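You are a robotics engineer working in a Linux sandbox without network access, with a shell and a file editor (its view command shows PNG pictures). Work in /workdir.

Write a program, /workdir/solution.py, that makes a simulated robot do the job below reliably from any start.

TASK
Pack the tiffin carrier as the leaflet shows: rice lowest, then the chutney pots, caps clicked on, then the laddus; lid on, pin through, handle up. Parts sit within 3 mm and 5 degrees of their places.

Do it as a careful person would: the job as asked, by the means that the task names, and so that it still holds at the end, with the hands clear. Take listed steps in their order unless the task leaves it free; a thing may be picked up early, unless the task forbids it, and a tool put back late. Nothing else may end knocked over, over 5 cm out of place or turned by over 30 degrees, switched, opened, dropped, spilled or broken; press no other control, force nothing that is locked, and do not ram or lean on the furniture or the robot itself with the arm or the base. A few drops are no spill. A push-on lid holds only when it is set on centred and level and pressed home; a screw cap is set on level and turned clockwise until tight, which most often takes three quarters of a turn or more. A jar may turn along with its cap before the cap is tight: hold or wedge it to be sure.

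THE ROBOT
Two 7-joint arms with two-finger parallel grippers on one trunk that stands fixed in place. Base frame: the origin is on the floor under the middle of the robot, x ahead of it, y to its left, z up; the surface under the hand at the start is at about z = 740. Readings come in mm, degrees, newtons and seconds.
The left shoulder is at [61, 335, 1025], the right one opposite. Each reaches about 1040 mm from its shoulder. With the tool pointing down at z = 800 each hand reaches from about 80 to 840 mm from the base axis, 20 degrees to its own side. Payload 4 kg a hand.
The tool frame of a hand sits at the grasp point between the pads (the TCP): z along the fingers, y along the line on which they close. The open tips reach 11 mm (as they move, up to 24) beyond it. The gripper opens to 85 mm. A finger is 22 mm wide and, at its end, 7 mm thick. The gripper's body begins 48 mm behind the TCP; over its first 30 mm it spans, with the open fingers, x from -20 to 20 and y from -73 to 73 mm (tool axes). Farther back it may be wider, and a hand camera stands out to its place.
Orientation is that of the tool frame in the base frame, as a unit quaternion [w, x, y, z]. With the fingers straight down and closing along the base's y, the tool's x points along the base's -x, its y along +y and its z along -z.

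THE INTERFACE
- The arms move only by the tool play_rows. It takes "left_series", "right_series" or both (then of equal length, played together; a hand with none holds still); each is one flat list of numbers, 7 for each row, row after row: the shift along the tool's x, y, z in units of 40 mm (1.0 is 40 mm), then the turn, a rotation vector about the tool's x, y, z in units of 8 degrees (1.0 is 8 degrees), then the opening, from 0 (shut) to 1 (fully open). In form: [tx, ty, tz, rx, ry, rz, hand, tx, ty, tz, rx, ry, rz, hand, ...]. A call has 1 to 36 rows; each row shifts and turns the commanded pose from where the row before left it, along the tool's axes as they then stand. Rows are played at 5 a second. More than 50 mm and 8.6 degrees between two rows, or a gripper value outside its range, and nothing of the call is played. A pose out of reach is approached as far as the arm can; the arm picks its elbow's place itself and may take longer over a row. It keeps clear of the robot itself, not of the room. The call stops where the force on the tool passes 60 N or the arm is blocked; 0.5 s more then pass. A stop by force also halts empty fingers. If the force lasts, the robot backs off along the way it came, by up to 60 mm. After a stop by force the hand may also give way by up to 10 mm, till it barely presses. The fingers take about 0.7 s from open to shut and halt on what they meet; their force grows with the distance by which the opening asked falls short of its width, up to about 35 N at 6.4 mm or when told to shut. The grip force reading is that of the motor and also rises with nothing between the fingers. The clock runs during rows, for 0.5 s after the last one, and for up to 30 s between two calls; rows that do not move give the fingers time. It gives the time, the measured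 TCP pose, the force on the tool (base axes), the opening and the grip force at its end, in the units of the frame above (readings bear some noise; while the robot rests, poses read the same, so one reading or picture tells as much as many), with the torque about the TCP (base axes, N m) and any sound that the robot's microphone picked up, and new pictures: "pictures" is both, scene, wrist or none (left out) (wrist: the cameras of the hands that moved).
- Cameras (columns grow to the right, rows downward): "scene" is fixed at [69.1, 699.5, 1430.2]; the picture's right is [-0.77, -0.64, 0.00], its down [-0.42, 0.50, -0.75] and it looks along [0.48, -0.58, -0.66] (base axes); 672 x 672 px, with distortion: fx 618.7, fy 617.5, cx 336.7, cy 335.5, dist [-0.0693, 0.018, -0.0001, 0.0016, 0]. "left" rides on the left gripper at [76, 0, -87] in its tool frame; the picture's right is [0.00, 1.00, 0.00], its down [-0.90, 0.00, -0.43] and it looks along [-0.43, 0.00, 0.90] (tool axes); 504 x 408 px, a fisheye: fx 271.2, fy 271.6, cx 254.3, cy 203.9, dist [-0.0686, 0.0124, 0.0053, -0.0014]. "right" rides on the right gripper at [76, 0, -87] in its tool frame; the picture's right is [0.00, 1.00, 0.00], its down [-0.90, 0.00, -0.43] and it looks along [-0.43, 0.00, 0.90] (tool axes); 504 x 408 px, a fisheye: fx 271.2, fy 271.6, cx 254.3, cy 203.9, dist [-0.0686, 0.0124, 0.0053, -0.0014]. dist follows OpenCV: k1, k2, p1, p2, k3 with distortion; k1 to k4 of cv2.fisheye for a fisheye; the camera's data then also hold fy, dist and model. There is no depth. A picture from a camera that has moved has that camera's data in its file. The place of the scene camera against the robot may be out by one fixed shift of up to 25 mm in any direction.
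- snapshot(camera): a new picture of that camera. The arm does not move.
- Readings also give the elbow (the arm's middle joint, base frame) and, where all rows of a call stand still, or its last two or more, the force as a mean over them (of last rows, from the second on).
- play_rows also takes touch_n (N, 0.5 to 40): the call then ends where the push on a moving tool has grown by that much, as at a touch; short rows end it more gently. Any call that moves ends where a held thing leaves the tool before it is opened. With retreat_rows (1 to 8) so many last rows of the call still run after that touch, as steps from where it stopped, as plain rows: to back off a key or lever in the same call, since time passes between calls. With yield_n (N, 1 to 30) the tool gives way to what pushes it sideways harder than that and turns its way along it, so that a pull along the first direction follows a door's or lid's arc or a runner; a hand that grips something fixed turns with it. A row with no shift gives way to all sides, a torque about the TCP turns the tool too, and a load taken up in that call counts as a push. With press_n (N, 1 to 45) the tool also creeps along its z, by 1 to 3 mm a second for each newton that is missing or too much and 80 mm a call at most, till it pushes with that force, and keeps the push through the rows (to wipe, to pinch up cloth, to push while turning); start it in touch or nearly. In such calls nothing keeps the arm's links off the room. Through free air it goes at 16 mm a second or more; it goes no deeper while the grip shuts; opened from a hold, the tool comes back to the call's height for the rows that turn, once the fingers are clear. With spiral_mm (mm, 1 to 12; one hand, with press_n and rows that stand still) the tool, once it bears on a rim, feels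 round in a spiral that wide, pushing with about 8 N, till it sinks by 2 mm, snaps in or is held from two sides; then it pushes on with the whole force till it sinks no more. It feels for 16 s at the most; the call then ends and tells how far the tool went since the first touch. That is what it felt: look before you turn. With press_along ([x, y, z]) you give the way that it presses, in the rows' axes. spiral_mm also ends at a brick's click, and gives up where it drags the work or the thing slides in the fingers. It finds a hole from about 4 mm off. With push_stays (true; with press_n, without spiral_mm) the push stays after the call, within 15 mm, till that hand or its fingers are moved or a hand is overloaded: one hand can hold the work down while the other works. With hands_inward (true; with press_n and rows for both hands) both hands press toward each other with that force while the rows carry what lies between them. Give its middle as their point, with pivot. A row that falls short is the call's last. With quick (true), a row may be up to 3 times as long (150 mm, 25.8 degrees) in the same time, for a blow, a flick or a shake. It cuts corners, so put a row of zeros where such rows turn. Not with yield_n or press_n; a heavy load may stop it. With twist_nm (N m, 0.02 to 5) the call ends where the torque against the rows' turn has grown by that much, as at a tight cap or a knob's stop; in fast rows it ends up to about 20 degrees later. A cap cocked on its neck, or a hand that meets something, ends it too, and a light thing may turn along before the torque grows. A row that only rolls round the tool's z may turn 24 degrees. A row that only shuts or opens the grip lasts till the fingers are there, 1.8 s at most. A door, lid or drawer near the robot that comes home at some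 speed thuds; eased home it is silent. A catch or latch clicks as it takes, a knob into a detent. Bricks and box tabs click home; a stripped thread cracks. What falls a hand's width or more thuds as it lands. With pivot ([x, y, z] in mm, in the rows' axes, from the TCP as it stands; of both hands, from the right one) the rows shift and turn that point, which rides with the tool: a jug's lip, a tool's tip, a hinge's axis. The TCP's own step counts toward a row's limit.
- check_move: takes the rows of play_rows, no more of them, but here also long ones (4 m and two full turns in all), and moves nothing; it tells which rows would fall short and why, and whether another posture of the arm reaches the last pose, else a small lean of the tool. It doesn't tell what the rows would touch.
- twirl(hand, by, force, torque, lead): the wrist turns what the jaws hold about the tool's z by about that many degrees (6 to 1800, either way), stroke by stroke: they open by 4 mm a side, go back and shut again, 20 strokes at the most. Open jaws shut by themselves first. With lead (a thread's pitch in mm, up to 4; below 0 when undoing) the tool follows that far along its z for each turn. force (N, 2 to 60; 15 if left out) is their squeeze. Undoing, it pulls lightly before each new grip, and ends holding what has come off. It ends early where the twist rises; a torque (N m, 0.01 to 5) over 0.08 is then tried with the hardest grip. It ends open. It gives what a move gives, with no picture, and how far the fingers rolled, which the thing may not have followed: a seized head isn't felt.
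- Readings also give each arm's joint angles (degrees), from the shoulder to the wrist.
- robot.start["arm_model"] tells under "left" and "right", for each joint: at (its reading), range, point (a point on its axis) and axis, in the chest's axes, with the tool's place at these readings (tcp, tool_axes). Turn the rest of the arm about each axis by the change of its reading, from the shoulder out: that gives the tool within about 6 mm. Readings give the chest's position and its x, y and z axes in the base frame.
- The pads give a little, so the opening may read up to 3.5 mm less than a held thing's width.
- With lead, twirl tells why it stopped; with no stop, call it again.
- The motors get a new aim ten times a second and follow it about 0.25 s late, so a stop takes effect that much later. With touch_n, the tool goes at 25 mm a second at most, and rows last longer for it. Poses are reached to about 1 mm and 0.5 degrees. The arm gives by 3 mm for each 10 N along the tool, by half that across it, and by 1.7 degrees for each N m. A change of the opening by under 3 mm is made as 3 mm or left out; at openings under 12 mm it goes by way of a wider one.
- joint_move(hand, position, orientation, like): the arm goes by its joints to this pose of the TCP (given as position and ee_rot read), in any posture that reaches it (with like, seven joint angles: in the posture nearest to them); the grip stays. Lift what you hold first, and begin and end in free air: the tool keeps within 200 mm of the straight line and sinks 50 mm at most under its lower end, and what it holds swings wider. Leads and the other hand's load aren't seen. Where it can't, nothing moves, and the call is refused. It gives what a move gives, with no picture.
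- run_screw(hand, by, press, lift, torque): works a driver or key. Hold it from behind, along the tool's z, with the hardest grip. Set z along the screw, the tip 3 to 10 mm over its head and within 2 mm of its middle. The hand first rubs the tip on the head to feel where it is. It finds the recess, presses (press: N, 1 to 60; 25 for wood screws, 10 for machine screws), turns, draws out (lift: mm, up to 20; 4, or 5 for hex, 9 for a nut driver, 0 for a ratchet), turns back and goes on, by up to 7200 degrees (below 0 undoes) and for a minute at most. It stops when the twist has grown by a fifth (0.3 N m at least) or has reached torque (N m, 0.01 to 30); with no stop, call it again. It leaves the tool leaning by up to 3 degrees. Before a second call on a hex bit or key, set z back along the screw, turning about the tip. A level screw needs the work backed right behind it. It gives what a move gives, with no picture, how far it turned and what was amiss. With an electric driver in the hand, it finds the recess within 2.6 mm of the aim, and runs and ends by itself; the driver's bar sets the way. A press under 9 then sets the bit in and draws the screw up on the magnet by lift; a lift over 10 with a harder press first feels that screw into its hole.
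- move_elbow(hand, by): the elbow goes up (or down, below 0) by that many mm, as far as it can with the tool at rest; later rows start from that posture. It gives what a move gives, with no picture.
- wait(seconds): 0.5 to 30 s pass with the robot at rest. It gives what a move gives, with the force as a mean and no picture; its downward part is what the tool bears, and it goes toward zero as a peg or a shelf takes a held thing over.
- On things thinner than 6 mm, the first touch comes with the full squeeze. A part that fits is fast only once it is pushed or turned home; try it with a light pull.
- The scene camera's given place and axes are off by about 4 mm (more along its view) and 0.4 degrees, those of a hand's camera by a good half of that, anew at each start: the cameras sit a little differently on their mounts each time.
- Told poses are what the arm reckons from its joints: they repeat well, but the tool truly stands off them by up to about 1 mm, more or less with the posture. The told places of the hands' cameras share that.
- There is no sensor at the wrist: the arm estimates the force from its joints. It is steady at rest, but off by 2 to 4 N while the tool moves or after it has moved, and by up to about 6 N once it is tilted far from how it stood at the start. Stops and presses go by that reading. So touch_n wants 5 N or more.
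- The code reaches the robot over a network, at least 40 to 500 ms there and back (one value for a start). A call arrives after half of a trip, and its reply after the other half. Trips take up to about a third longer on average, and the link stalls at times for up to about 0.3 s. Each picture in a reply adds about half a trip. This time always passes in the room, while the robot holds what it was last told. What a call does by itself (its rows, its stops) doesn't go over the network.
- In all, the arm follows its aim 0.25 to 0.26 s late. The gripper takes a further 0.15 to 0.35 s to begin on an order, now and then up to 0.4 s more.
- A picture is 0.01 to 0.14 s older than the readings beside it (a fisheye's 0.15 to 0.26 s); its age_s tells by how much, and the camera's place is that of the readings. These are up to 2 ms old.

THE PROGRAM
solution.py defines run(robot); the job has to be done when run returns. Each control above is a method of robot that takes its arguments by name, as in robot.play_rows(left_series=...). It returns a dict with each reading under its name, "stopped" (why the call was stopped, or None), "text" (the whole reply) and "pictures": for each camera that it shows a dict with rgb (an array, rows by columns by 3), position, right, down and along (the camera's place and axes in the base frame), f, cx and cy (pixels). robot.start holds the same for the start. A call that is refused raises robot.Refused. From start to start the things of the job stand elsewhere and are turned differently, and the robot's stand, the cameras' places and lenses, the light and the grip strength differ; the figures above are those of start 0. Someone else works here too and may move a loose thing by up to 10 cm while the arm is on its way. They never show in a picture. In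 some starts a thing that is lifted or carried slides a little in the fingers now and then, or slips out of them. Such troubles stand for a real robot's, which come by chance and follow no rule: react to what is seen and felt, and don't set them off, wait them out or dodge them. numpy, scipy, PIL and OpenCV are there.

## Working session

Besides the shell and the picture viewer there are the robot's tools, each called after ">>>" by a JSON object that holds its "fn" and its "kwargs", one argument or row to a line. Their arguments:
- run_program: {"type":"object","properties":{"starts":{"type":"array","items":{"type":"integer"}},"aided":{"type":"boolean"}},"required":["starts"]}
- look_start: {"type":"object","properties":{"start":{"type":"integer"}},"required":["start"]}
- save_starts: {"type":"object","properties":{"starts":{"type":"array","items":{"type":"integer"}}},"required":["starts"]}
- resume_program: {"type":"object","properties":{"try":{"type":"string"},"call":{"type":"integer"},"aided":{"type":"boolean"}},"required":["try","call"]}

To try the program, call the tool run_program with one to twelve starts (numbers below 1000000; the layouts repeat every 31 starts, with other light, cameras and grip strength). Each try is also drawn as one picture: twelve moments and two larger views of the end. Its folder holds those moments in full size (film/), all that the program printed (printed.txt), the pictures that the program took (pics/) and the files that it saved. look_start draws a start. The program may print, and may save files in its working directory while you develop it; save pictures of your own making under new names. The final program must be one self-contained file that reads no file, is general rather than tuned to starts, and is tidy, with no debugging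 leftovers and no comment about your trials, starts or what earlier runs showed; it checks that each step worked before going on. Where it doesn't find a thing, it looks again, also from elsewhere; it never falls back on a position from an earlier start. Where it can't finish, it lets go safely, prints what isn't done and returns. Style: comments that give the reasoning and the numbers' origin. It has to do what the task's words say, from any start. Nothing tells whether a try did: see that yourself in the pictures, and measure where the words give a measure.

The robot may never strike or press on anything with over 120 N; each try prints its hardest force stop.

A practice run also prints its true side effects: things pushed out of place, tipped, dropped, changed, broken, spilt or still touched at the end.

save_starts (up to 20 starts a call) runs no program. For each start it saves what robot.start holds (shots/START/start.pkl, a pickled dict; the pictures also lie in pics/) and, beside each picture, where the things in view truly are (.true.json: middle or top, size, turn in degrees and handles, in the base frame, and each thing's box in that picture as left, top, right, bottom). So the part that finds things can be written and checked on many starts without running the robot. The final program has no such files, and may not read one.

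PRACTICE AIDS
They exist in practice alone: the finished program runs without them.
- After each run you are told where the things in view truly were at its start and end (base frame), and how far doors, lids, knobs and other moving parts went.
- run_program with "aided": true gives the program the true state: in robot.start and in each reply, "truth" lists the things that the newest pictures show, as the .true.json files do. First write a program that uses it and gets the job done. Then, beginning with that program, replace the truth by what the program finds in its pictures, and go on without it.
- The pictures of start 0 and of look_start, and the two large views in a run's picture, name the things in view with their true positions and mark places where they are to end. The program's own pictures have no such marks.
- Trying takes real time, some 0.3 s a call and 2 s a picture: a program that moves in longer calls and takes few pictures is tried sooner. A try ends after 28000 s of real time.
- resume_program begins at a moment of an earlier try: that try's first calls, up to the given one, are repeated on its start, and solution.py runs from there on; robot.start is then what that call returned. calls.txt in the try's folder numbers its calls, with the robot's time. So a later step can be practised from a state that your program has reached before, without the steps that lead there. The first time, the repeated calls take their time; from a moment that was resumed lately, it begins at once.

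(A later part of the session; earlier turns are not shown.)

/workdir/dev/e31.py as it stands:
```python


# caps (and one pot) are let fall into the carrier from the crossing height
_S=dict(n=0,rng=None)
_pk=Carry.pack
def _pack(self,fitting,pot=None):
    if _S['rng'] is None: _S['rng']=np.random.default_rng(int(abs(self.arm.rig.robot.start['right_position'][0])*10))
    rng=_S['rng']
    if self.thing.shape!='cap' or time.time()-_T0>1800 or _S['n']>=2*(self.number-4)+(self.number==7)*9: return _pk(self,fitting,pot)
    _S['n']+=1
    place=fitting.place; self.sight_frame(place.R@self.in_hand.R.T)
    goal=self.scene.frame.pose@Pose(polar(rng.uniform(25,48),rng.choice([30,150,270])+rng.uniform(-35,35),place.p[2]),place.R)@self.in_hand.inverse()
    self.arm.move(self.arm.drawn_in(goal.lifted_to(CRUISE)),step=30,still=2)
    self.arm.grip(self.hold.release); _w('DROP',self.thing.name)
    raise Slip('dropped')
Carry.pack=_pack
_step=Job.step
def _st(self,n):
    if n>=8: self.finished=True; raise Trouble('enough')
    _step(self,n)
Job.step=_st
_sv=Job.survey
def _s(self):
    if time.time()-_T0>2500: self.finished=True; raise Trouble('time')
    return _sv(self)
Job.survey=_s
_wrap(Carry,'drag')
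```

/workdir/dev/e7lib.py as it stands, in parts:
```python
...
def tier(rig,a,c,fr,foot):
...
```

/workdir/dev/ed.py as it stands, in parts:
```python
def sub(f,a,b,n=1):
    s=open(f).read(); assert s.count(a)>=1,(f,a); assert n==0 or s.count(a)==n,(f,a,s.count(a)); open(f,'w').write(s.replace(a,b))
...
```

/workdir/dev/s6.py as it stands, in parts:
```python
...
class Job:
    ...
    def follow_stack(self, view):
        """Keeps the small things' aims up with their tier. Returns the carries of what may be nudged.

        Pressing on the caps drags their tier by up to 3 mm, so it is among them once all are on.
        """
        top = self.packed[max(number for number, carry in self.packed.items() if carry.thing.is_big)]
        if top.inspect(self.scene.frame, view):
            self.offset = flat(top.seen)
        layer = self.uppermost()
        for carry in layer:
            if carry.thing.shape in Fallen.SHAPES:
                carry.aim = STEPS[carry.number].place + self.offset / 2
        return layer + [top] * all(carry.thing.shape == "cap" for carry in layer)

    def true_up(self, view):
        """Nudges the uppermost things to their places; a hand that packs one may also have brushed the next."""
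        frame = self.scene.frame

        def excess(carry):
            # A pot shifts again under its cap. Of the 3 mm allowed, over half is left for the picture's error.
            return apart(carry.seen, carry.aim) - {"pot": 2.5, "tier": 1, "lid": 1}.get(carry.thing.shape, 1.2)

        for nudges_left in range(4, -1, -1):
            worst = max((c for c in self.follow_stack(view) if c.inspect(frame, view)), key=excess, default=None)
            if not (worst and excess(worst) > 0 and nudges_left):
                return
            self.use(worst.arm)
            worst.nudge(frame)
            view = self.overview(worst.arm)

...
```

```bash
cd /workdir/runs/067_start27; grep -v "  fit" dev.txt | tail -48 | cut -c1-150; cat printed.txt | tail -5
```

```text
#871   kept_low rows 17 low z60 end [ 711.  -204.9 1020. ] 
#872 pack cap t=2432
#875   look load e[-0.4  0.6  0.6] w53.3 slid0.0
#878   look load e[-0.2  0.6  0.9] w53.3 slid0.0
#881   set_down [0.1 0.1 2. ] 
#883 TEXT ['heard: snap']
#888   set_down [-0.2  0.2 -0.2] 
#892   overview cam[  1.8   1.2 384.7] yaw-90 lean20
#892   inspect 7 seen[-0.4  0.4] TRUE cap off[ 0.4 -0.1] foot0.0 tilt0
#892   inspect 1 seen[-0.3  1.8] TRUE tier off[-0.1  1. ] foot0.4 tilt0
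#892   inspect 5 seen[-0.3  0.6] TRUE cap off[-0.9  0.5] foot0.0 tilt0
#892   inspect 6 seen[ 0.  -0.1] TRUE cap off[ 0.6 -1.4] foot0.0 tilt0
#892   inspect 7 seen[-0.4  0.2] TRUE cap off[ 0.4 -0.1] foot0.0 tilt0
#892   inspect 1 seen[-0.3  1.8] TRUE tier off[-0.1  1. ] foot0.4 tilt0
#894 nudge tier t=2487
#901   set_down [ 0.  -0.4 -0.3] 
#905   overview cam[  0.8   0.2 392. ] yaw-90 lean20
#905   inspect 1 seen[ 2.2 -0.5] TRUE tier off[ 2.  -0.9] foot0.4 tilt0
#905   inspect 5 seen[ 2.9 -1.4] TRUE cap off[ 2.2 -1.3] foot0.0 tilt0
#905   inspect 6 seen[ 1.7 -0.9] TRUE cap off[ 2.6 -2.3] foot0.0 tilt0
#905   inspect 7 seen[ 1.8 -3.1] TRUE cap off[ 1.5 -3. ] foot0.0 tilt0
#905   inspect 1 seen[ 2.2 -0.5] TRUE tier off[ 2.  -0.9] foot0.4 tilt0
#907 nudge cap t=2531
#914   set_down [ 0.2 -0.  -0.2] 
#918   overview cam[  0.4   2.8 385.9] yaw-90 lean20
#918   inspect 1 seen[ 2.2 -0.5] TRUE tier off[ 2.  -0.9] foot0.4 tilt0
#918   inspect 5 seen[ 3.2 -1.5] TRUE cap off[ 2.2 -1.3] foot0.0 tilt0
#918   inspect 6 seen[ 1.5 -1.5] TRUE cap off[ 2.6 -2.3] foot0.0 tilt0
#918   inspect 7 seen[0.7 0.3] TRUE cap off[ 1.4 -0. ] foot0.0 tilt0
#918   inspect 1 seen[ 2.2 -0.5] TRUE tier off[ 2.  -0.9] foot0.4 tilt0
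#918 nudge cap t=2563
#926   set_down [-0.1  0.6 -0.2] 
#930   overview cam[  0.7   1.6 384.9] yaw-90 lean20
#930   inspect 1 seen[ 2.2 -0.5] TRUE tier off[ 2.  -0.9] foot0.4 tilt0
#930   inspect 5 seen[-0.1 -0.2] TRUE cap off[-0.9 -0.5] foot0.0 tilt0
#930   inspect 6 seen[ 1.7 -1.1] TRUE cap off[ 2.6 -2.3] foot0.0 tilt0
#930   inspect 7 seen[1.1 0.5] TRUE cap off[ 1.4 -0. ] foot0.0 tilt0
#930   inspect 1 seen[ 2.2 -0.5] TRUE tier off[ 2.  -0.9] foot0.4 tilt0
#932 nudge tier t=2610
#939   set_down [-0.5 -0.2  0.1] 
#943   overview cam[  2.1   0.7 392.3] yaw-90 lean20
#943   inspect 1 seen[-0.4 -1.4] TRUE tier off[-0.9 -2. ] foot0.4 tilt0
#943   inspect 5 seen[-2.8 -1. ] TRUE cap off[-3.8 -1.7] foot0.0 tilt0
#943   inspect 6 seen[-0.6 -2.5] TRUE cap off[-0.3 -3.4] foot0.0 tilt0
#943   inspect 7 seen[-0.7  0. ] TRUE cap off[-1.6 -0.2] foot0.0 tilt0
#943   inspect 1 seen[-0.4 -1.4] TRUE tier off[-0.9 -2. ] foot0.4 tilt0
#943 TROUBLE ['<module>', 'run', 'run', 'run'] h280 at[ 529.  -114.8] enough
#943 put_down  t=2643
the fingers missed the cap
the cap can't be stood upright as it lies
dropped
enough
ric0.0 tie2.2 gre1.8 red1.7 whi0.6 cap4.2 cap3.5 cap1.6 real 2460s
```

```bash
cd /workdir/dev; cat > p46.py <<'E'
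from ed import *
sub('s6.py','''        Pressing on the caps drags their tier by up to 3 mm, so it is among them once all are on.
''','''        Pressing on the caps drags their tier by up to 3.2 mm. It goes first then, if that outweighs the
        1.5 mm by which a nudge may miss with a loaded tier.
''')
sub('s6.py','''        return layer + [top] * all(carry.thing.shape == "cap" for carry in layer)''','''        return [top] if all(c.thing.shape == "cap" for c in layer) and np.linalg.norm(self.offset) > 2.3 else layer''')
sub('s6.py','for nudges_left in range(4, -1, -1):','for nudges_left in range(5, -1, -1):')
E
python3 p46.py; sed -i 's/time.time()-_T0>1800/time.time()-_T0>1500/; s/time.time()-_T0>2500/time.time()-_T0>2200/' e31.py; bash mk2.sh s1.py s2.py s3.py s4.py s5.py s6.py && python3 lint.py; cp ../solution.py final_p46.py; bash mk2.sh s1.py s2.py s3.py s4.py s5.py s6.py dbg.py e31.py
```

```text
undefined set()
unused {'_'}
self attrs set()
lines 2511 long [1428]
```

>>> {"fn": "run_program", "kwargs": {
  "starts": [25,27,28,19,11,14],
  "aided": true
}}

```text
start 25: the program ran to its end; ended at 2104 s after 801 calls; force stops 0; side effects: none; picture: runs/068_start25/film.png
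truly, at the start (base frame, mm): tiffin frame middle [493.0, -507.0, 843.0], turned 26.0 degrees; rice tier middle [539.0, -266.0, 767.0], turned -133.0 degrees; tiffin tier middle [664.0, -398.0, 767.0], turned -148.0 degrees; tiffin tier middle [837.0, -277.0, 767.0], turned -126.0 degrees; chutney pot middle [612.0, -609.0, 755.0], turned -1.0 degrees; chutney pot middle [148.0, -733.0, 755.0], turned 80.0 degrees; chutney pot middle [341.0, -428.0, 755.0], turned -167.0 degrees; laddu middle [295.0, -651.0, 759.0], turned 150.0 degrees; laddu middle [203.0, -678.0, 759.0], turned -140.0 degrees; laddu middle [561.0, -769.0, 759.0], turned -28.0 degrees; laddu middle [219.0, -793.0, 759.0], turned -172.0 degrees; tiffin lid middle [683.0, -145.0, 755.0], turned -142.0 degrees; locking pin middle [366.0, -698.0, 762.0], turned -128.0 degrees; blue pot cap middle [430.0, -365.0, 745.0], turned -77.0 degrees; blue pot cap middle [95.0, -666.0, 745.0], turned 169.0 degrees; blue pot cap middle [232.0, -553.0, 745.0], turned 119.0 degrees
truly, at the end (base frame, mm): tiffin frame middle [493.0, -504.0, 843.0], turned 96.0 degrees; rice tier middle [492.0, -503.0, 771.0], turned -135.0 degrees; tiffin tier middle [664.0, -398.0, 767.0], turned -148.0 degrees; tiffin tier middle [491.0, -501.0, 821.0], turned 75.0 degrees; chutney pot middle [452.0, -503.0, 814.0], turned -8.0 degrees; chutney pot middle [609.0, -269.0, 755.0], turned 141.0 degrees; chutney pot middle [488.0, -464.0, 814.0], turned 2.0 degrees; laddu middle [295.0, -651.0, 759.0], turned 150.0 degrees; laddu middle [203.0, -678.0, 759.0], turned -140.0 degrees; laddu middle [561.0, -769.0, 759.0], turned -28.0 degrees; laddu middle [219.0, -793.0, 759.0], turned -172.0 degrees; tiffin lid middle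 [683.0, -145.0, 755.0], turned -142.0 degrees; locking pin middle [5.0, -790.0, 746.0], turned -30.0 degrees; blue pot cap middle [430.0, -365.0, 745.0], turned -77.0 degrees; blue pot cap middle [518.0, -246.0, 745.0], turned -21.0 degrees; blue pot cap middle [232.0, -553.0, 745.0], turned 119.0 degrees
dropped
the cap can't be stood upright as it lies
the cap can't be stood upright as it lies
something is in the way of the white pot
something is in the way of the white pot
something is in the way of the white pot
something is in the way of the white pot
something is in the way of the white pot
something is in the way of the white pot
something is in the way of the white pot
something is in the way of the white pot
Not done: red pot, cap, cap, cap, tier, laddu, laddu, laddu, laddu, lid, pin, handle
ric1.0 tie3.6 gre5.8 red8.0 whi20.0 real 1810s

start 27: the program ran to its end; ended at 1764 s after 668 calls; force stops 0; side effects: none; picture: runs/068_start27/film.png
truly, at the start (base frame, mm): tiffin frame middle [548.0, -117.0, 843.0], turned -172.0 degrees; rice tier middle [453.0, 57.0, 767.0], turned -90.0 degrees; tiffin tier middle [734.0, 77.0, 767.0], turned -107.0 degrees; tiffin tier middle [679.0, 287.0, 767.0], turned -115.0 degrees; chutney pot middle [419.0, -269.0, 755.0], turned 159.0 degrees; chutney pot middle [597.0, -279.0, 755.0], turned 145.0 degrees; chutney pot middle [471.0, -426.0, 755.0], turned -82.0 degrees; laddu middle [416.0, -104.0, 759.0], turned 34.0 degrees; laddu middle [415.0, -191.0, 759.0], turned -68.0 degrees; laddu middle [395.0, -461.0, 759.0], turned 64.0 degrees; laddu middle [710.0, -496.0, 759.0], turned -168.0 degrees; tiffin lid middle [480.0, 283.0, 755.0], turned -97.0 degrees; locking pin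 middle [760.0, -141.0, 746.0], turned -84.0 degrees; blue pot cap middle [720.0, -210.0, 745.0], turned 111.0 degrees; blue pot cap middle [590.0, -581.0, 745.0], turned 158.0 degrees; blue pot cap middle [797.0, -376.0, 745.0], turned -97.0 degrees
truly, at the end (base frame, mm): tiffin frame middle [616.0, -85.0, 843.0], turned -90.0 degrees; tiffin tier middle [734.0, 77.0, 767.0], turned -107.0 degrees; tiffin tier middle [617.0, -86.0, 821.0], turned -111.0 degrees; chutney pot middle [653.0, -86.0, 814.0], turned -104.0 degrees; chutney pot middle [598.0, -117.0, 814.0], turned -81.0 degrees; laddu middle [416.0, -104.0, 759.0], turned 34.0 degrees; laddu middle [415.0, -191.0, 759.0], turned -68.0 degrees; laddu middle [395.0, -461.0, 759.0], turned 64.0 degrees; laddu middle [710.0, -496.0, 759.0], turned -168.0 degrees; tiffin lid middle [480.0, 283.0, 755.0], turned -97.0 degrees; locking pin middle [760.0, -141.0, 746.0], turned -84.0 degrees; blue pot cap middle [598.0, -117.0, 827.0], turned 3.0 degrees; blue pot cap middle [597.0, -54.0, 827.0], turned 97.0 degrees; blue pot cap middle [653.0, -86.0, 827.0], turned 167.0 degrees
truly, parts that move: tiffin handle turns from -100 (shut) to 0 (open) degrees: -100 at the start, -100 to -100 on the way, -100 at the end
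the frame is no longer where it was
dropped
dropped
dropped
enough
ric1.0 tie1.4 gre1.5 red0.5 whi1.8 cap1.1 cap1.0 cap0.5 real 1791s

start 28: the program ran to its end; ended at 2423 s after 803 calls; force stops 0; side effects: none; picture: runs/068_start28/film.png
truly, at the start (base frame, mm): tiffin frame middle [549.0, -77.0, 843.0], turned 14.0 degrees; rice tier middle [441.0, 166.0, 767.0], turned 90.0 degrees; tiffin tier middle [641.0, 125.0, 767.0], turned -105.0 degrees; tiffin tier middle [629.0, 315.0, 767.0], turned -86.0 degrees; chutney pot middle [877.0, -174.0, 755.0], turned 79.0 degrees; chutney pot middle [473.0, -380.0, 755.0], turned -3.0 degrees; chutney pot middle [418.0, -171.0, 755.0], turned 101.0 degrees; laddu middle [772.0, -178.0, 759.0], turned -10.0 degrees; laddu middle [722.0, -25.0, 759.0], turned 138.0 degrees; laddu middle [455.0, -277.0, 759.0], turned -56.0 degrees; laddu middle [695.0, -471.0, 759.0], turned 45.0 degrees; tiffin lid middle [451.0, 351.0, 755.0], turned 79.0 degrees; locking pin middle [743.0, -381.0, 746.0], turned 176.0 degrees; blue pot cap middle [606.0, -212.0, 745.0], turned -180.0 degrees; blue pot cap middle [722.0, -97.0, 745.0], turned 174.0 degrees; blue pot cap middle [532.0, -508.0, 745.0], turned 4.0 degrees
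truly, at the end (base frame, mm): tiffin frame middle [541.0, -70.0, 843.0], turned -75.0 degrees; rice tier middle [540.0, -71.0, 771.0], turned 50.0 degrees; tiffin tier middle [541.0, -71.0, 821.0], turned -109.0 degrees; tiffin tier middle [629.0, 315.0, 767.0], turned -86.0 degrees; chutney pot middle [575.0, -60.0, 814.0], turned -61.0 degrees; chutney pot middle [524.0, -39.0, 814.0], turned 15.0 degrees; chutney pot middle [540.0, -105.0, 814.0], turned 88.0 degrees; laddu middle [772.0, -178.0, 759.0], turned -10.0 degrees; laddu middle [722.0, -25.0, 759.0], turned 138.0 degrees; laddu middle [455.0, -277.0, 759.0], turned -56.0 degrees; laddu middle [695.0, -471.0, 759.0], turned 45.0 degrees; tiffin lid middle [451.0, 351.0, 755.0], turned 79.0 degrees; locking pin middle [743.0, -381.0, 746.0], turned 176.0 degrees; blue pot cap middle [606.0, -212.0, 745.0], turned -180.0 degrees; blue pot cap middle [722.0, -97.0, 745.0], turned 174.0 degrees; blue pot cap middle [489.0, -83.0, 825.0], turned -97.0 degrees
dropped
dropped
the cap can't be stood upright as it lies
the cap can't be stood upright as it lies
the cap can't be stood upright as it lies
the cap can't be stood upright as it lies
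the cap can't be stood upright as it lies
the cap can't be stood upright as it lies
the cap can't be stood upright as it lies
the cap can't be stood upright as it lies
the cap can't be stood upright as it lies
time
ric1.4 tie1.0 gre1.4 red10.2 whi8.5 real 2344s

start 19: the program ran to its end; ended at 2038 s after 771 calls; force stops 0; side effects: none; picture: runs/068_start19/film.png
truly, at the start (base frame, mm): tiffin frame middle [536.0, 0.0, 843.0], turned 0.0 degrees; rice tier middle [475.0, 174.0, 767.0], turned -80.0 degrees; tiffin tier middle [682.0, 184.0, 767.0], turned -85.0 degrees; tiffin tier middle [649.0, 376.0, 767.0], turned -100.0 degrees; chutney pot middle [436.0, -124.0, 755.0], turned 177.0 degrees; chutney pot middle [612.0, -402.0, 755.0], turned 158.0 degrees; chutney pot middle [438.0, -389.0, 755.0], turned 132.0 degrees; laddu middle [489.0, -477.0, 759.0], turned 91.0 degrees; laddu middle [720.0, -69.0, 759.0], turned -122.0 degrees; laddu middle [600.0, -140.0, 759.0], turned 160.0 degrees; laddu middle [852.0, -141.0, 759.0], turned -75.0 degrees; tiffin lid middle [463.0, 365.0, 755.0], turned -86.0 degrees; locking pin middle [540.0, -266.0, 746.0], turned 20.0 degrees; blue pot cap middle [678.0, 6.0, 745.0], turned -172.0 degrees; blue pot cap middle [467.0, -247.0, 745.0], turned -76.0 degrees; blue pot cap middle [528.0, -362.0, 745.0], turned -110.0 degrees
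truly, at the end (base frame, mm): tiffin frame middle [523.0, -14.0, 843.0], turned -68.0 degrees; tiffin tier middle [525.0, -14.0, 821.0], turned -68.0 degrees; tiffin tier middle [649.0, 376.0, 767.0], turned -100.0 degrees; chutney pot middle [560.0, -2.0, 814.0], turned 173.0 degrees; chutney pot middle [521.0, 27.0, 814.0], turned -161.0 degrees; chutney pot middle [535.0, -56.0, 814.0], turned 118.0 degrees; laddu middle [489.0, -477.0, 759.0], turned 91.0 degrees; laddu middle [720.0, -69.0, 759.0], turned -122.0 degrees; laddu middle [852.0, -141.0, 759.0], turned -75.0 degrees; tiffin lid middle [463.0, 365.0, 755.0], turned -86.0 degrees; locking pin middle [540.0, -266.0, 746.0], turned 20.0 degrees; blue pot cap middle [678.0, 6.0, 745.0], turned -172.0 degrees; blue pot cap middle [504.0, -19.0, 804.0], turned 9.0 degrees; blue pot cap middle [528.0, -362.0, 745.0], turned -110.0 degrees
the right arm was stopped in row 7 (right hand): the held thing left the tool
dropped
dropped
something is in the way of the cap
the fingers missed the cap
the cap can't be stood upright as it lies
something is in the way of the cap
something is in the way of the cap
something is in the way of the cap
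something is in the way of the cap
time
ric1.0 tie0.0 gre3.7 red0.5 whi1.7 real 2263s

start 11: the program ran to its end; ended at 2462 s after 917 calls; force stops 0; side effects: none; picture: runs/068_start11/film.png
truly, at the start (base frame, mm): tiffin frame middle [586.0, 74.0, 843.0], turned 121.0 degrees; rice tier middle [457.0, 286.0, 767.0], turned -91.0 degrees; tiffin tier middle [628.0, 297.0, 767.0], turned -91.0 degrees; tiffin tier middle [705.0, 488.0, 767.0], turned -72.0 degrees; chutney pot middle [533.0, -271.0, 755.0], turned 173.0 degrees; chutney pot middle [420.0, 28.0, 755.0], turned -75.0 degrees; chutney pot middle [478.0, -186.0, 755.0], turned 61.0 degrees; laddu middle [770.0, 178.0, 759.0], turned -27.0 degrees; laddu middle [652.0, -277.0, 759.0], turned 73.0 degrees; laddu middle [586.0, -108.0, 759.0], turned -43.0 degrees; laddu middle [572.0, -424.0, 759.0], turned -50.0 degrees; tiffin lid middle [505.0, 495.0, 755.0], turned -99.0 degrees; locking pin middle [735.0, -15.0, 746.0], turned -87.0 degrees; blue pot cap middle [489.0, -91.0, 745.0], turned -81.0 degrees; blue pot cap middle [447.0, -292.0, 745.0], turned 173.0 degrees; blue pot cap middle [488.0, -414.0, 745.0], turned 65.0 degrees
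truly, at the end (base frame, mm): tiffin frame middle [566.0, 63.0, 843.0], turned -70.0 degrees; rice tier middle [566.0, 64.0, 771.0], turned -151.0 degrees; tiffin tier middle [628.0, 297.0, 767.0], turned -91.0 degrees; tiffin tier middle [567.0, 64.0, 821.0], turned -77.0 degrees; laddu middle [770.0, 178.0, 759.0], turned -27.0 degrees; laddu middle [652.0, -277.0, 759.0], turned 73.0 degrees; laddu middle [586.0, -108.0, 759.0], turned -43.0 degrees; laddu middle [572.0, -424.0, 759.0], turned -50.0 degrees; tiffin lid middle [505.0, 495.0, 755.0], turned -99.0 degrees; locking pin middle [735.0, -15.0, 746.0], turned -87.0 degrees; blue pot cap middle [601.0, 75.0, 827.0], turned -86.0 degrees; blue pot cap middle [560.0, 28.0, 827.0], turned -114.0 degrees; blue pot cap middle [538.0, 87.0, 827.0], turned -131.0 degrees
dropped
dropped
the cap can't be stood upright as it lies
the cap does not come to rest at its height
enough
ric1.0 tie1.4 gre0.6 red2.7 whi1.0 cap0.9 cap0.5 cap1.0 real 2389s

start 14: the program ran to its end; ended at 2175 s after 742 calls; force stops 0; side effects: none; picture: runs/068_start14/film.png
truly, at the start (base frame, mm): tiffin frame middle [605.0, 113.0, 843.0], turned -95.0 degrees; rice tier middle [537.0, 300.0, 767.0], turned -96.0 degrees; tiffin tier middle [717.0, 287.0, 767.0], turned -87.0 degrees; tiffin tier middle [714.0, 478.0, 767.0], turned -97.0 degrees; chutney pot middle [742.0, 30.0, 755.0], turned 118.0 degrees; chutney pot middle [782.0, -285.0, 755.0], turned -126.0 degrees; chutney pot middle [589.0, -252.0, 755.0], turned 51.0 degrees; laddu middle [536.0, -8.0, 759.0], turned 88.0 degrees; laddu middle [889.0, -102.0, 759.0], turned 13.0 degrees; laddu middle [586.0, -81.0, 759.0], turned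 -51.0 degrees; laddu middle [701.0, -280.0, 759.0], turned 161.0 degrees; tiffin lid middle [500.0, 562.0, 755.0], turned 50.0 degrees; locking pin middle [507.0, -190.0, 746.0], turned -92.0 degrees; blue pot cap middle [458.0, -68.0, 745.0], turned -60.0 degrees; blue pot cap middle [595.0, -350.0, 745.0], turned 28.0 degrees; blue pot cap middle [458.0, -249.0, 745.0], turned -158.0 degrees
truly, at the end (base frame, mm): tiffin frame middle [521.0, 115.0, 843.0], turned -78.0 degrees; rice tier middle [522.0, 115.0, 771.0], turned -104.0 degrees; tiffin tier middle [717.0, 287.0, 767.0], turned -87.0 degrees; tiffin tier middle [522.0, 117.0, 820.0], turned -103.0 degrees; chutney pot middle [531.0, 159.0, 814.0], turned 111.0 degrees; chutney pot middle [486.0, 141.0, 814.0], turned -49.0 degrees; chutney pot middle [503.0, 80.0, 814.0], turned -19.0 degrees; laddu middle [536.0, -8.0, 759.0], turned 88.0 degrees; laddu middle [889.0, -102.0, 759.0], turned 13.0 degrees; laddu middle [586.0, -81.0, 759.0], turned -51.0 degrees; laddu middle [701.0, -280.0, 759.0], turned 161.0 degrees; tiffin lid middle [500.0, 562.0, 755.0], turned 50.0 degrees; locking pin middle [507.0, -190.0, 746.0], turned -92.0 degrees; blue pot cap middle [458.0, -68.0, 745.0], turned -60.0 degrees; blue pot cap middle [534.0, 127.0, 821.0], turned -37.0 degrees; blue pot cap middle [458.0, -249.0, 745.0], turned -158.0 degrees
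the left arm was stopped in row 7 (left hand): the held thing left the tool
dropped
dropped
the cap can't be stood upright as it lies
the fingers missed the cap
the fingers missed the cap
the cap can't be stood upright as it lies
the cap can't be stood upright as it lies
the cap can't be stood upright as it lies
time
ric0.0 tie0.0 gre0.6 red10.8 whi6.8 real 2218s
```

```bash
cd /workdir/runs; for s in 28 25; do echo == $s; sed -n '/DROP/,$p' 068_start$s/dev.txt | grep -E "examine|take|drag|TROUBLE|close|DROP|inspect [2-7]|TURN" | cut -c1-150 | head -64; done
```

```text
== 28
#226 DROP cap
#226 TROUBLE ['run', 'run', '_st', 'step'] h280 at[557.6 -84.8] dropped
#267   inspect 2 seen[0.8 0.4] TRUE green pot off[ 0.4 -0.4] foot0.0 tilt0
#267   inspect 3 seen[-1.2 -1.3] TRUE red pot off[-0.5 -1.1] foot0.0 tilt0
#267   inspect 4 seen[-0.4  0.7] TRUE white pot off[-0.1  0.5] foot0.0 tilt0
#267   examine cap [540.6 -69.8] 4 Fallen s0.70 tilt=175 z93 e[ 0.9  0.2 -0.9]
#267 take cap 175.2529114901887 right [549.9 -74.8] lean8  t=743 real=769
#277   close w52.4 f38.4 off[0.2 0.  0.6]
#295   examine cap [ 567. -310.] 3 Thing s0.70 tilt=0 z0 e[-0.5 -0.2  0.5]
#303   inspect 2 seen[-0.9 -0.4] TRUE green pot off[-0.9 -1.1] foot0.0 tilt0
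#303   inspect 3 seen[-0.5 -0.8] TRUE red pot off[-0.5 -1.1] foot0.0 tilt0
#303   inspect 4 seen[-0.5  0.8] TRUE white pot off[-0.1  0.5] foot0.0 tilt0
#305   inspect 2 seen[-0.8 -0.3] TRUE green pot off[-0.9 -1.1] foot0.0 tilt0
#305   inspect 3 seen[-0.5 -1. ] TRUE red pot off[-0.5 -1.1] foot0.0 tilt0
#305   inspect 4 seen[-0.1  1.2] TRUE white pot off[-0.1  0.5] foot0.0 tilt0
#305 take cap  right [ 567.5 -310.2] lean15  t=868 real=891
#315   close w52.9 f38.2 off[-0.   0.   0.1]
#320 DROP cap
#320 TROUBLE ['run', 'run', '_st', 'step'] h280 at[509.6 -81.7] dropped
#363   inspect 2 seen[-0.9 -0.4] TRUE green pot off[-0.9 -1.1] foot0.0 tilt0
#363   inspect 3 seen[-0.9 -1.7] TRUE red pot off[-0.5 -1.1] foot0.0 tilt0
#363   inspect 4 seen[-0.2  1.1] TRUE white pot off[-0.1  0.5] foot0.0 tilt0
#363   examine cap [540.3 -70.1] 4 Fallen s0.53 tilt=74 z86 e[-0.6 -0.4  1.4] tilt105
#363 take cap 74.18922463186021 right [488.4 -83.4] lean0  t=1009 real=1072
#371 drag cap t=1060
#375 TROUBLE ['run', 'run', 'run', 'take_stock'] h276 at[508.3 -78.7] the cap can't be stood upright as it lies
#415   inspect 2 seen[-0.9 -0.8] TRUE green pot off[-0.9 -1.1] foot0.0 tilt0
#415   inspect 3 seen[-2.7  8. ] TRUE red pot off[-2.3  7.7] foot0.0 tilt0
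#415   inspect 4 seen[1.4 7.8] TRUE white pot off[1.7 7.3] foot0.0 tilt0
#415   examine cap [540.1 -70.1] 4 Fallen s0.59 tilt=74 z86 e[-1.7  0.   1.4] tilt105
#415 take cap 74.43559077464938 right [487.3 -83. ] lean0  t=1170 real=1228
#423 drag cap t=1222
#427 TROUBLE ['run', 'run', 'run', 'take_stock'] h276 at[506.9 -79.2] the cap can't be stood upright as it lies
#467   inspect 2 seen[-1.1 -1.5] TRUE green pot off[-0.9 -1.1] foot0.0 tilt0
#467   inspect 3 seen[-2.2  7.7] TRUE red pot off[-2.3  7.7] foot0.0 tilt0
#467   inspect 4 seen[1.6 7.6] TRUE white pot off[1.7 7.3] foot0.0 tilt0
#467   examine cap [540.9 -70.1] 4 Fallen s0.60 tilt=75 z86 e[-1.4  0.6  0.9] tilt105
#469 take cap 74.62837462511607 left [487.6 -83.4] lean0  t=1373 real=1435
#477 drag cap t=1392
#481 TROUBLE ['run', 'run', 'run', 'take_stock'] h275 at[507.2 -79. ] the cap can't be stood upright as it lies
#523   inspect 2 seen[-0.8 -0.8] TRUE green pot off[-0.9 -1.1] foot0.0 tilt0
#523   inspect 3 seen[-1.8  7.8] TRUE red pot off[-2.3  7.7] foot0.0 tilt0
#523   inspect 4 seen[2.1 7.2] TRUE white pot off[1.7 7.3] foot0.0 tilt0
#523   examine cap [540.6 -70.1] 4 Fallen s0.58 tilt=76 z88 e[-1.   0.1  2.6] tilt104
#525 take cap 75.52366176994889 left [488.  -85.9] lean0  t=1547 real=1583
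#533 drag cap t=1567
#536 TROUBLE ['run', 'run', 'run', 'take_stock'] h275 at[506.  -80.7] the cap can't be stood upright as it lies
#576   inspect 2 seen[-0.7 -0.1] TRUE green pot off[-0.9 -1.1] foot0.0 tilt0
#576   inspect 3 seen[-2.2  8.5] TRUE red pot off[-2.3  7.7] foot0.0 tilt0
#576   inspect 4 seen[1.3 8.3] TRUE white pot off[1.7 7.3] foot0.0 tilt0
#576   examine cap [540.1 -70.1] 4 Fallen s0.55 tilt=75 z87 e[-1.3  0.3  2.3] tilt105
#576 take cap 74.65797348428111 right [486.7 -78.7] lean0  t=1676 real=1702
#584 drag cap t=1728
#588 TROUBLE ['run', 'run', 'run', 'take_stock'] h276 at[506.9 -75.3] the cap can't be stood upright as it lies
#628   inspect 2 seen[-0.7 -0.6] TRUE green pot off[-0.9 -1.1] foot0.0 tilt0
#628   inspect 3 seen[-2.5 10.1] TRUE red pot off[-2.7  9.9] foot0.0 tilt0
#628   inspect 4 seen[1.6 8.1] TRUE white pot off[1.7 7.3] foot0.0 tilt0
#628   examine cap [540.4 -70. ] 4 Fallen s0.57 tilt=74 z87 e[-1.1 -0.2  1.8] tilt104
#628 take cap 74.4315414091542 right [488.9 -87.2] lean0  t=1839 real=1859
#636 drag cap t=1890
#640 TROUBLE ['run', 'run', 'run', 'take_stock'] h276 at[506.5 -80.1] the cap can't be stood upright as it lies
#682   inspect 2 seen[-0.7 -0. ] TRUE green pot off[-0.9 -1.1] foot0.0 tilt0
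#682   inspect 3 seen[-2.3 10.3] TRUE red pot off[-2.7  9.9] foot0.0 tilt0
#682   inspect 4 seen[1.4 9.1] TRUE white pot off[1.9 8.2] foot0.0 tilt0
== 25
#271 DROP cap
#271 TROUBLE ['run', 'run', '_st', 'step'] h280 at[ 522.6 -501.7] dropped
#303   inspect 2 seen[-0.1  1. ] TRUE green pot off[0.5 0.7] foot0.0 tilt0
#303   inspect 3 seen[0.1 0.5] TRUE red pot off[0.3 0.9] foot0.0 tilt0
#303   inspect 4 seen[-0.7 -0.7] TRUE white pot off[ 0.3 -0.8] foot0.0 tilt0
#303   examine cap [ 494.4 -505.6] 4 Fallen s0.55 tilt=74 z86 e[-0.1  0.3  0.7] tilt103
#303 take cap 73.80181231198739 right [ 548.9 -502.7] lean0  t=789 real=830
#311 drag cap t=833
#315 TROUBLE ['run', 'run', 'run', 'take_stock'] h277 at[ 530.8 -503.7] the cap can't be stood upright as it lies
#345   inspect 2 seen[-0.3  0.7] TRUE green pot off[0.5 0.7] foot0.0 tilt0
#345   inspect 3 seen[0.1 7. ] TRUE red pot off[0.1 8. ] foot0.0 tilt0
#345   inspect 4 seen[0.1 2.8] TRUE white pot off[0.8 3.2] foot0.0 tilt0
#345   examine cap [ 494.5 -505.5] 4 Fallen s0.57 tilt=74 z84 e[ 0.6  0.8 -1.1] tilt103
#345 take cap 73.69681376388526 right [ 548.6 -495.2] lean0  t=924 real=979
#353 drag cap t=966
#357 TROUBLE ['run', 'run', 'run', 'take_stock'] h275 at[ 531.9 -498.6] the cap can't be stood upright as it lies
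#387   inspect 2 seen[-0.6  0. ] TRUE green pot off[0.5 0.7] foot0.0 tilt0
#387   inspect 3 seen[-0.   6.6] TRUE red pot off[0.1 8. ] foot0.0 tilt0
#387   inspect 4 seen[1.4 5.7] TRUE white pot off[2.2 6. ] foot0.0 tilt0
#387   examine cap [ 494.3 -505.9] 4 Fallen s0.50 tilt=112 z84 e[-0.2  0.9 -0.7] tilt71
#387 take cap 111.73954978487714 right [ 533.8 -500.1] lean0  t=1059 real=1097
#397   close w10.8 f25.9 off[ 0.   0.  -0.1]
#417   examine cap [ 567. -289.] 3 Fallen s0.58 tilt=180 z6 e[ 0.  -0.   0.5] tilt180
#417 takeLOW cap 180 right [ 545. -288.] lean0  t=1152 real=1177
#428   close w52.9 f33.7 off[-0.   0.   0.2]
#445   examine cap [ 525. -268.] 3 Fallen s0.57 tilt=180 z6 e[ 0.5 -0.4  0.5] tilt180
#445 TURN cap 180 right [ 525.5 -268.4] lean5  t=1229 real=1234
#473   examine cap [ 525.5 -268.4] 3 Thing s0.67 tilt=0 z0 e[0.3 0.3 0.5]
#481   inspect 2 seen[-0.4  0.7] TRUE green pot off[0.5 0.7] foot0.0 tilt0
#481   examine red pot [ 494.6 -505.9] 4 Fallen s0.57 tilt=4 z72 e[ 0.5 -0.2 -2.3]
#481 take red pot 3.6265613872001343 right [ 494.5 -539.2] lean6  t=1334 real=1314
#491   close w45.3 f16.6 off[-1.2  0.   2.9]
#509   examine red pot [ 609. -268.] 3 Thing s0.60 tilt=0 z0 e[-0.1  0.3  0. ]
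#517   inspect 2 seen[0.1 0.7] TRUE green pot off[0.5 0.7] foot0.0 tilt0
#517   inspect 4 seen[ 3.6 13.9] TRUE white pot off[ 5.5 16.7] foot0.0 tilt0
#519   inspect 2 seen[0.1 1.3] TRUE green pot off[0.5 0.7] foot0.0 tilt0
#519   inspect 4 seen[ 4.6 16.7] TRUE white pot off[ 5.5 16.7] foot0.0 tilt0
#524 TROUBLE ['take_stock', 'true_up', 'h', 'nudge'] h100 at[ 491.4 -471.9] something is in the way of the white pot
#557   inspect 2 seen[1.2 1.4] TRUE green pot off[2.6 1.5] foot0.0 tilt0
#557   inspect 4 seen[ 6.1 16.9] TRUE white pot off[ 7.6 17.5] foot0.0 tilt0
#559   inspect 2 seen[2.1 1.7] TRUE green pot off[2.6 1.5] foot0.0 tilt0
#559   inspect 4 seen[ 6.2 17.4] TRUE white pot off[ 7.6 17.5] foot0.0 tilt0
#563 TROUBLE ['take_stock', 'true_up', 'h', 'nudge'] h100 at[ 490.8 -470.8] something is in the way of the white pot
#598   inspect 2 seen[2.  1.8] TRUE green pot off[2.6 1.5] foot0.0 tilt0
#598   inspect 4 seen[ 6.4 17.4] TRUE white pot off[ 7.6 17.5] foot0.0 tilt0
#600   inspect 2 seen[1.9 1.6] TRUE green pot off[2.6 1.5] foot0.0 tilt0
#600   inspect 4 seen[ 6.6 17.3] TRUE white pot off[ 7.6 17.5] foot0.0 tilt0
#604 TROUBLE ['take_stock', 'true_up', 'h', 'nudge'] h100 at[ 489.3 -470.8] something is in the way of the white pot
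#636   inspect 2 seen[2.4 2.3] TRUE green pot off[3.8 2.3] foot0.0 tilt0
#636   inspect 4 seen[ 6.8 17.4] TRUE white pot off[ 7.7 18.5] foot0.0 tilt0
#638   inspect 2 seen[2.7 2.9] TRUE green pot off[3.8 2.3] foot0.0 tilt0
#638   inspect 4 seen[ 6.7 18.3] TRUE white pot off[ 7.7 18.5] foot0.0 tilt0
#642 TROUBLE ['take_stock', 'true_up', 'h', 'nudge'] h100 at[ 489.7 -471.3] something is in the way of the white pot
#675   inspect 2 seen[3. 3.] TRUE green pot off[3.8 2.3] foot0.0 tilt0
#675   inspect 4 seen[ 6.8 18. ] TRUE white pot off[ 7.7 18.5] foot0.0 tilt0
#677   inspect 2 seen[3.  2.8] TRUE green pot off[3.8 2.3] foot0.0 tilt0
#677   inspect 4 seen[ 6.7 17.9] TRUE white pot off[ 7.7 18.5] foot0.0 tilt0
#682 TROUBLE ['take_stock', 'true_up', 'h', 'nudge'] h100 at[ 489.2 -470. ] something is in the way of the white pot
#714   inspect 2 seen[3.2 3.2] TRUE green pot off[4.1 2.3] foot0.0 tilt0
#714   inspect 4 seen[ 6.9 17.9] TRUE white pot off[ 7.6 18.2] foot0.0 tilt0
#716   inspect 2 seen[3.4 2.9] TRUE green pot off[4.1 2.3] foot0.0 tilt0
#716   inspect 4 seen[ 6.9 18. ] TRUE white pot off[ 7.6 18.2] foot0.0 tilt0
#720 TROUBLE ['take_stock', 'true_up', 'h', 'nudge'] h99 at[ 489.9 -469.4] something is in the way of the white pot
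#752   inspect 2 seen[3.3 2.9] TRUE green pot off[4.8 2.2] foot0.0 tilt0
```

```bash
cd /workdir/runs; for s in 19 14; do echo == $s; sed -n '/DROP/,$p' 068_start$s/dev.txt | grep -E "examine|take|drag|TROUBLE|close|DROP|TURN|nudge" | cut -c1-150 | tail -40; grep "inspect [2-7]" 068_start$s/dev.txt | tail -3; done; echo == 11;  sed -n '/DROP/,$p' 068_start11/dev.txt | grep -E "examine|take|drag|TROUBLE|close|DROP|TURN|nudge" | cut -c1-150 | head -36;  echo == 27;  sed -n '/DROP/,$p' 068_start27/dev.txt | grep -E "examine cap.* 4 |close" | cut -c1-150
```

```text
== 19
#270 DROP cap
#270 TROUBLE ['run', 'run', '_st', 'step'] h280 at[508.6  30.3] dropped
#313   examine cap [523.6 -11.2] 4 Fallen s0.57 tilt=172 z96 e[0.8 0.7 1.7]
#313 take cap 172.38893716917164 right [519.8  22.7] lean1  t=777 real=806
#324   close w53.2 f31.1 off[0.  0.  0.2]
#344   examine cap [ 525. -562.] 3 Thing s0.70 tilt=0 z0 e[-0.3  0.2  0.5]
#355 take cap  right [ 524.7 -560.8] lean15  t=903 real=928
#365   close w52.8 f24.2 off[ 0.7  0.  -0.3]
#370 DROP cap
#370 TROUBLE ['run', 'run', '_st', 'step'] h280 at[480.6 -11.3] dropped
#411   examine cap [523.5 -11.2] 4 Fallen s0.31 tilt=88 z91 e[-1.4 -1.7  5.5] tilt94
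#415   examine cap [1026.  572.] 1 None
#420   examine cap [492. -16.] 1 Fallen s0.48 tilt=100 z35 e[  2.3  -0.9 -49.5] tilt94
#420 take cap 100.39208078653577 right [484.3 -14.9] lean15  t=1054 real=1132
#428 TROUBLE ['stand_up', 'take', '_t', 'reach'] h135 at[489.8 -19.3] something is in the way of the cap
#469   examine cap [523.6 -11.5] 4 Fallen s0.33 tilt=90 z94 e[-2.2  0.6  9.1] tilt93
#474   examine cap [596.1  19.2] 1 None
#478   examine cap [522. -19.] 1 None
#481   examine cap [948. -58.] 1 None
#485   examine cap [957. 476.] 1 None
#494   examine cap [498. 164.] 3 None
#496 take cap 90.47899029281983 right [480.8 -13.4] lean25  t=1292 real=1291
#506 TROUBLE ['_t', 'reach', 'h', 'close'] h131 at[487.  -10.3] the fingers missed the cap
#550   examine cap [524.  -11.4] 4 Fallen s0.45 tilt=170 z65 e[ 0.6 -0.3  1. ] tilt180
#552 take cap 170.20626125735538 left [485.6 -11.3] lean0  t=1440 real=1676
#561 drag cap t=1462
#565 TROUBLE ['run', 'run', 'run', 'take_stock'] h276 at[519.  -11.6] the cap can't be stood upright as it lies
#605   examine cap [523.7 -11. ] 4 Fallen s0.60 tilt=173 z62 e[ 1.4 -0.3 -2.7] tilt180
#607 take cap 173.44150658614845 left [509.4 -12.3] lean9  t=1594 real=1870
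#615 TROUBLE ['set_aside', 'take', '_t', 'reach'] h106 at[515.5 -12.7] something is in the way of the cap
#656   examine cap [523.5 -11.8] 4 Fallen s0.61 tilt=177 z63 e[ 0.6 -0.1 -1.2] tilt180
#656 take cap 176.86726391010095 right [508.6 -12.1] lean17  t=1699 real=2003
#664 TROUBLE ['set_aside', 'take', '_t', 'reach'] h102 at[508.6 -11.6] something is in the way of the cap
#707   examine cap [523.8 -11.3] 4 Fallen s0.61 tilt=174 z63 e[ 0.9 -0.  -0.7] tilt180
#709 take cap 174.46758662980776 left [505.9 -14. ] lean14  t=1867 real=2114
#717 TROUBLE ['set_aside', 'take', '_t', 'reach'] h107 at[517.5 -11.9] something is in the way of the cap
#758   examine cap [523.8 -11. ] 4 Fallen s0.60 tilt=177 z63 e[ 0.3 -0.2 -0.8] tilt180
#760 take cap 176.59043180998535 left [505.3 -14.2] lean18  t=2011 real=2241
#768 TROUBLE ['set_aside', 'take', '_t', 'reach'] h104 at[504.1 -13.4] something is in the way of the cap
#769 TROUBLE ['<module>', 'run', 'run', 'run'] h280 at[505.1 -14.7] time
#656   inspect 2 seen[2.2 2. ] TRUE green pot off[3.3 1.7] foot0.0 tilt0
#707   inspect 2 seen[2.3 1.8] TRUE green pot off[3.3 1.7] foot0.0 tilt0
#758   inspect 2 seen[2.1 2.2] TRUE green pot off[3.3 1.7] foot0.0 tilt0
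== 14
#260 DROP cap
#260 TROUBLE ['run', 'run', '_st', 'step'] h280 at[478.8 100.7] dropped
#303   examine cap [525.2 110.1] 4 Fallen s0.38 tilt=107 z85 e[-2.7 -0.  -0.5] tilt96
#305 take cap 107.12657296423437 right [480.3  95. ] lean25  t=862 real=837
#315   close w10.8 f22.0 off[0.1 0.  1.9]
#332   examine cap [ 567. -331.] 3 Fallen s0.55 tilt=180 z6 e[-0.4 -0.5  0.5] tilt180
#332 TURN cap 180 right [ 580.6 -333.5] lean5  t=939 real=924
#359   examine cap [ 580.6 -333.5] 3 Thing s0.67 tilt=0 z0 e[-1.4 -0.3  0.5]
#373 nudge red pot t=1061
#385 nudge red pot t=1096
#396 take cap  right [ 558.6 -371.3] lean6  t=1128 real=1069
#406   close w53.2 f35.1 off[0.4 0.  0.3]
#411 DROP cap
#411 TROUBLE ['run', 'run', '_st', 'step'] h280 at[568.1  98.1] dropped
#452   examine cap [525.4 110.1] 4 Fallen s0.39 tilt=45 z84 e[-0.9  0.4  3. ] tilt45
#454 take cap 45.021037782638054 right [561.1  93.4] lean0  t=1304 real=1240
#462 drag cap t=1322
#466 TROUBLE ['run', 'run', 'run', 'take_stock'] h274 at[532.9 122.1] the cap can't be stood upright as it lies
#506   examine cap [525.9 110.1] 4 Fallen s0.56 tilt=39 z81 e[-0.8  0.6  0.8] tilt41
#508 take cap 39.459655238502705 right [553.2  92.6] lean4  t=1472 real=1463
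#518 TROUBLE ['_t', 'reach', 'h', 'close'] h111 at[549.3 101. ] the fingers missed the cap
#562   examine cap [525.5 110.5] 4 Fallen s0.52 tilt=40 z81 e[-1.   0.4 -0.3] tilt41
#562 take cap 40.17731944454832 left [556.   93.4] lean1  t=1602 real=1606
#572 TROUBLE ['_t', 'reach', 'h', 'close'] h110 at[549.8 100.5] the fingers missed the cap
#614   examine cap [520.4 114.4] 4 Fallen s0.57 tilt=41 z82 e[-1.3  0.   2.1] tilt41
#614 take cap 40.92596600136862 left [550.7  99. ] lean15  t=1764 real=1761
#622 drag cap t=1812
#626 TROUBLE ['run', 'run', 'run', 'take_stock'] h281 at[517.8 115.2] the cap can't be stood upright as it lies
#666   examine cap [520.6 114.1] 4 Fallen s0.47 tilt=25 z74 e[-1.3  1.9 -5.9] tilt39
#668 take cap 24.65322429601393 right [558.7 106.9] lean0  t=1960 real=1972
#678 drag cap t=1984
#682 TROUBLE ['run', 'run', 'run', 'take_stock'] h275 at[526.7 114.4] the cap can't be stood upright as it lies
#724   examine cap [520.7 114.6] 4 Fallen s0.61 tilt=24 z73 e[-0.6  2.7 -6.6] tilt40
#726 take cap 23.939137221867753 right [545.4 125.7] lean0  t=2132 real=2174
#736 drag cap t=2157
#740 TROUBLE ['run', 'run', 'run', 'take_stock'] h279 at[514.3 112.2] the cap can't be stood upright as it lies
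#740 TROUBLE ['<module>', 'run', 'run', 'run'] h279 at[514.3 112.2] time
#666   inspect 4 seen[-0.1 -4.9] TRUE white pot off[ 1.3 -5.1] foot0.0 tilt0
#724   inspect 3 seen[ 0.2 -6.2] TRUE red pot off[ -0.1 -10.8] foot0.0 tilt0
#724   inspect 4 seen[-1.1 -6.6] TRUE white pot off[-0.1 -6.8] foot0.0 tilt0
== 11
#251 DROP cap
#251 TROUBLE ['run', 'run', '_st', 'step'] h280 at[576.7  89.9] dropped
#292   examine cap [567.1  64.3] 4 Fallen s0.66 tilt=172 z97 e[0.7 0.3 2.9]
#294 take cap 172.4709867126185 right [579.7  87.3] lean6  t=786 real=817
#304   close w52.6 f44.3 off[ 0.2  0.  -0.2]
#321   examine cap [ 546. -205.] 3 Thing s0.68 tilt=0 z0 e[-0.5  0.3  0.5]
#333 take cap  left [ 545.5 -203.7] lean6  t=886 real=921
#344   close w52.3 f43.8 off[-0.2  0.   0.2]
#350 DROP cap
#350 TROUBLE ['run', 'run', '_st', 'step'] h280 at[538.5  59.2] dropped
#393   examine cap [567.7  64.4] 4 Fallen s0.52 tilt=100 z84 e[-1.  -0.8 -1. ] tilt96
#395 take cap 99.74345125181271 right [514.   48.2] lean0  t=1057 real=1146
#403 drag cap t=1074
#407 TROUBLE ['run', 'run', 'run', 'take_stock'] h275 at[534.2  53.9] the cap can't be stood upright as it lies
#447   examine cap [567.4  64.6] 4 Fallen s0.56 tilt=63 z86 e[-0.2  0.2  1.2] tilt66
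#449 take cap 62.8683930969547 right [528.8  53.2] lean18  t=1195 real=1265
#459   close w10.9 f29.6 off[-0.5  0.  -0.8]
#477   examine cap [ 546. -205.] 3 Fallen s0.54 tilt=180 z6 e[ 0.6 -0.3  0.5] tilt180
#477 TURN cap 180 right [ 576.6 -205.3] lean5  t=1272 real=1327
#502   examine cap [ 576.6 -205.3] 3 Thing s0.69 tilt=0 z0 e[0.1 0.1 0.5]
#512   examine white pot [567.2  64.6] 4 Fallen s0.34 tilt=4 z73 e[ 0.7 -0.9 -1.4]
#514 take white pot 4.095319982980372 right [593.7  29.1] lean5  t=1415 real=1549
#524   close w45.2 f16.1 off[-0.1  0.  -0. ]
#543   examine white pot [ 567. -331.] 3 Thing s0.44 tilt=0 z0 e[-0.1  1.   0. ]
#557 nudge red pot t=1529
#569 nudge green pot t=1563
#580 take white pot  right [ 568.9 -329. ] lean10  t=1588 real=1671
#591   close w45.2 f16.7 off[-0.1  0.  -0.1]
#606 take cap  left [488.1 -90.1] lean6  t=1655 real=1719
#617   close w52.6 f43.6 off[0.1 0.  0.2]
#640 take cap  right [ 487.6 -413.7] lean15  t=1739 real=1802
#650   close w52.3 f43.8 off[-0.5  0.  -0.1]
#687 TROUBLE ['_st', 'step', '_pack', 'h'] h280 at[548.6  82.7] the cap does not come to rest at its height
#738   examine cap [ 545.9 -330.8] 3 Thing s0.69 tilt=0 z0 e[-0.1  1.2  0.5]
#748   examine red pot [566.  63.] 4 Fallen s0.53 tilt=9 z74 e[-0.8 -1.9 -0.1]
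#750 take red pot 8.661806696214724 right [537.2  85.1] lean15  t=2028 real=2059
== 27
#307   examine cap [615.  -85.2] 4 Fallen s0.56 tilt=173 z96 e[-0.2 -0.7  2. ]
#317   close w53.3 f36.3 off[ 0.4  0.  -0.7]
#354   close w52.7 f35.9 off[0.2 0.  0.6]
#401   examine cap [615.2 -85.2] 4 Fallen s0.49 tilt=170 z97 e[-0.6  0.1  3.2]
#411   close w52.0 f36.2 off[-0.1  0.  -0.1]
#452   close w52.4 f35.5 off[-0.2  0.   0.4]
#500   close w53.3 f36.3 off[0.3 0.  0.7]
#546   examine cap [615.4 -85.7] 4 Fallen s0.64 tilt=167 z88 e[-0.4  0.2 -1.3] tilt26
#556   close w53.3 f35.9 off[ 0.1  0.  -0.1]
#599   close w53.3 f36.2 off[-0.3  0.   0.1]
#633   close w52.4 f35.8 off[-0.1  0.   0. ]
```

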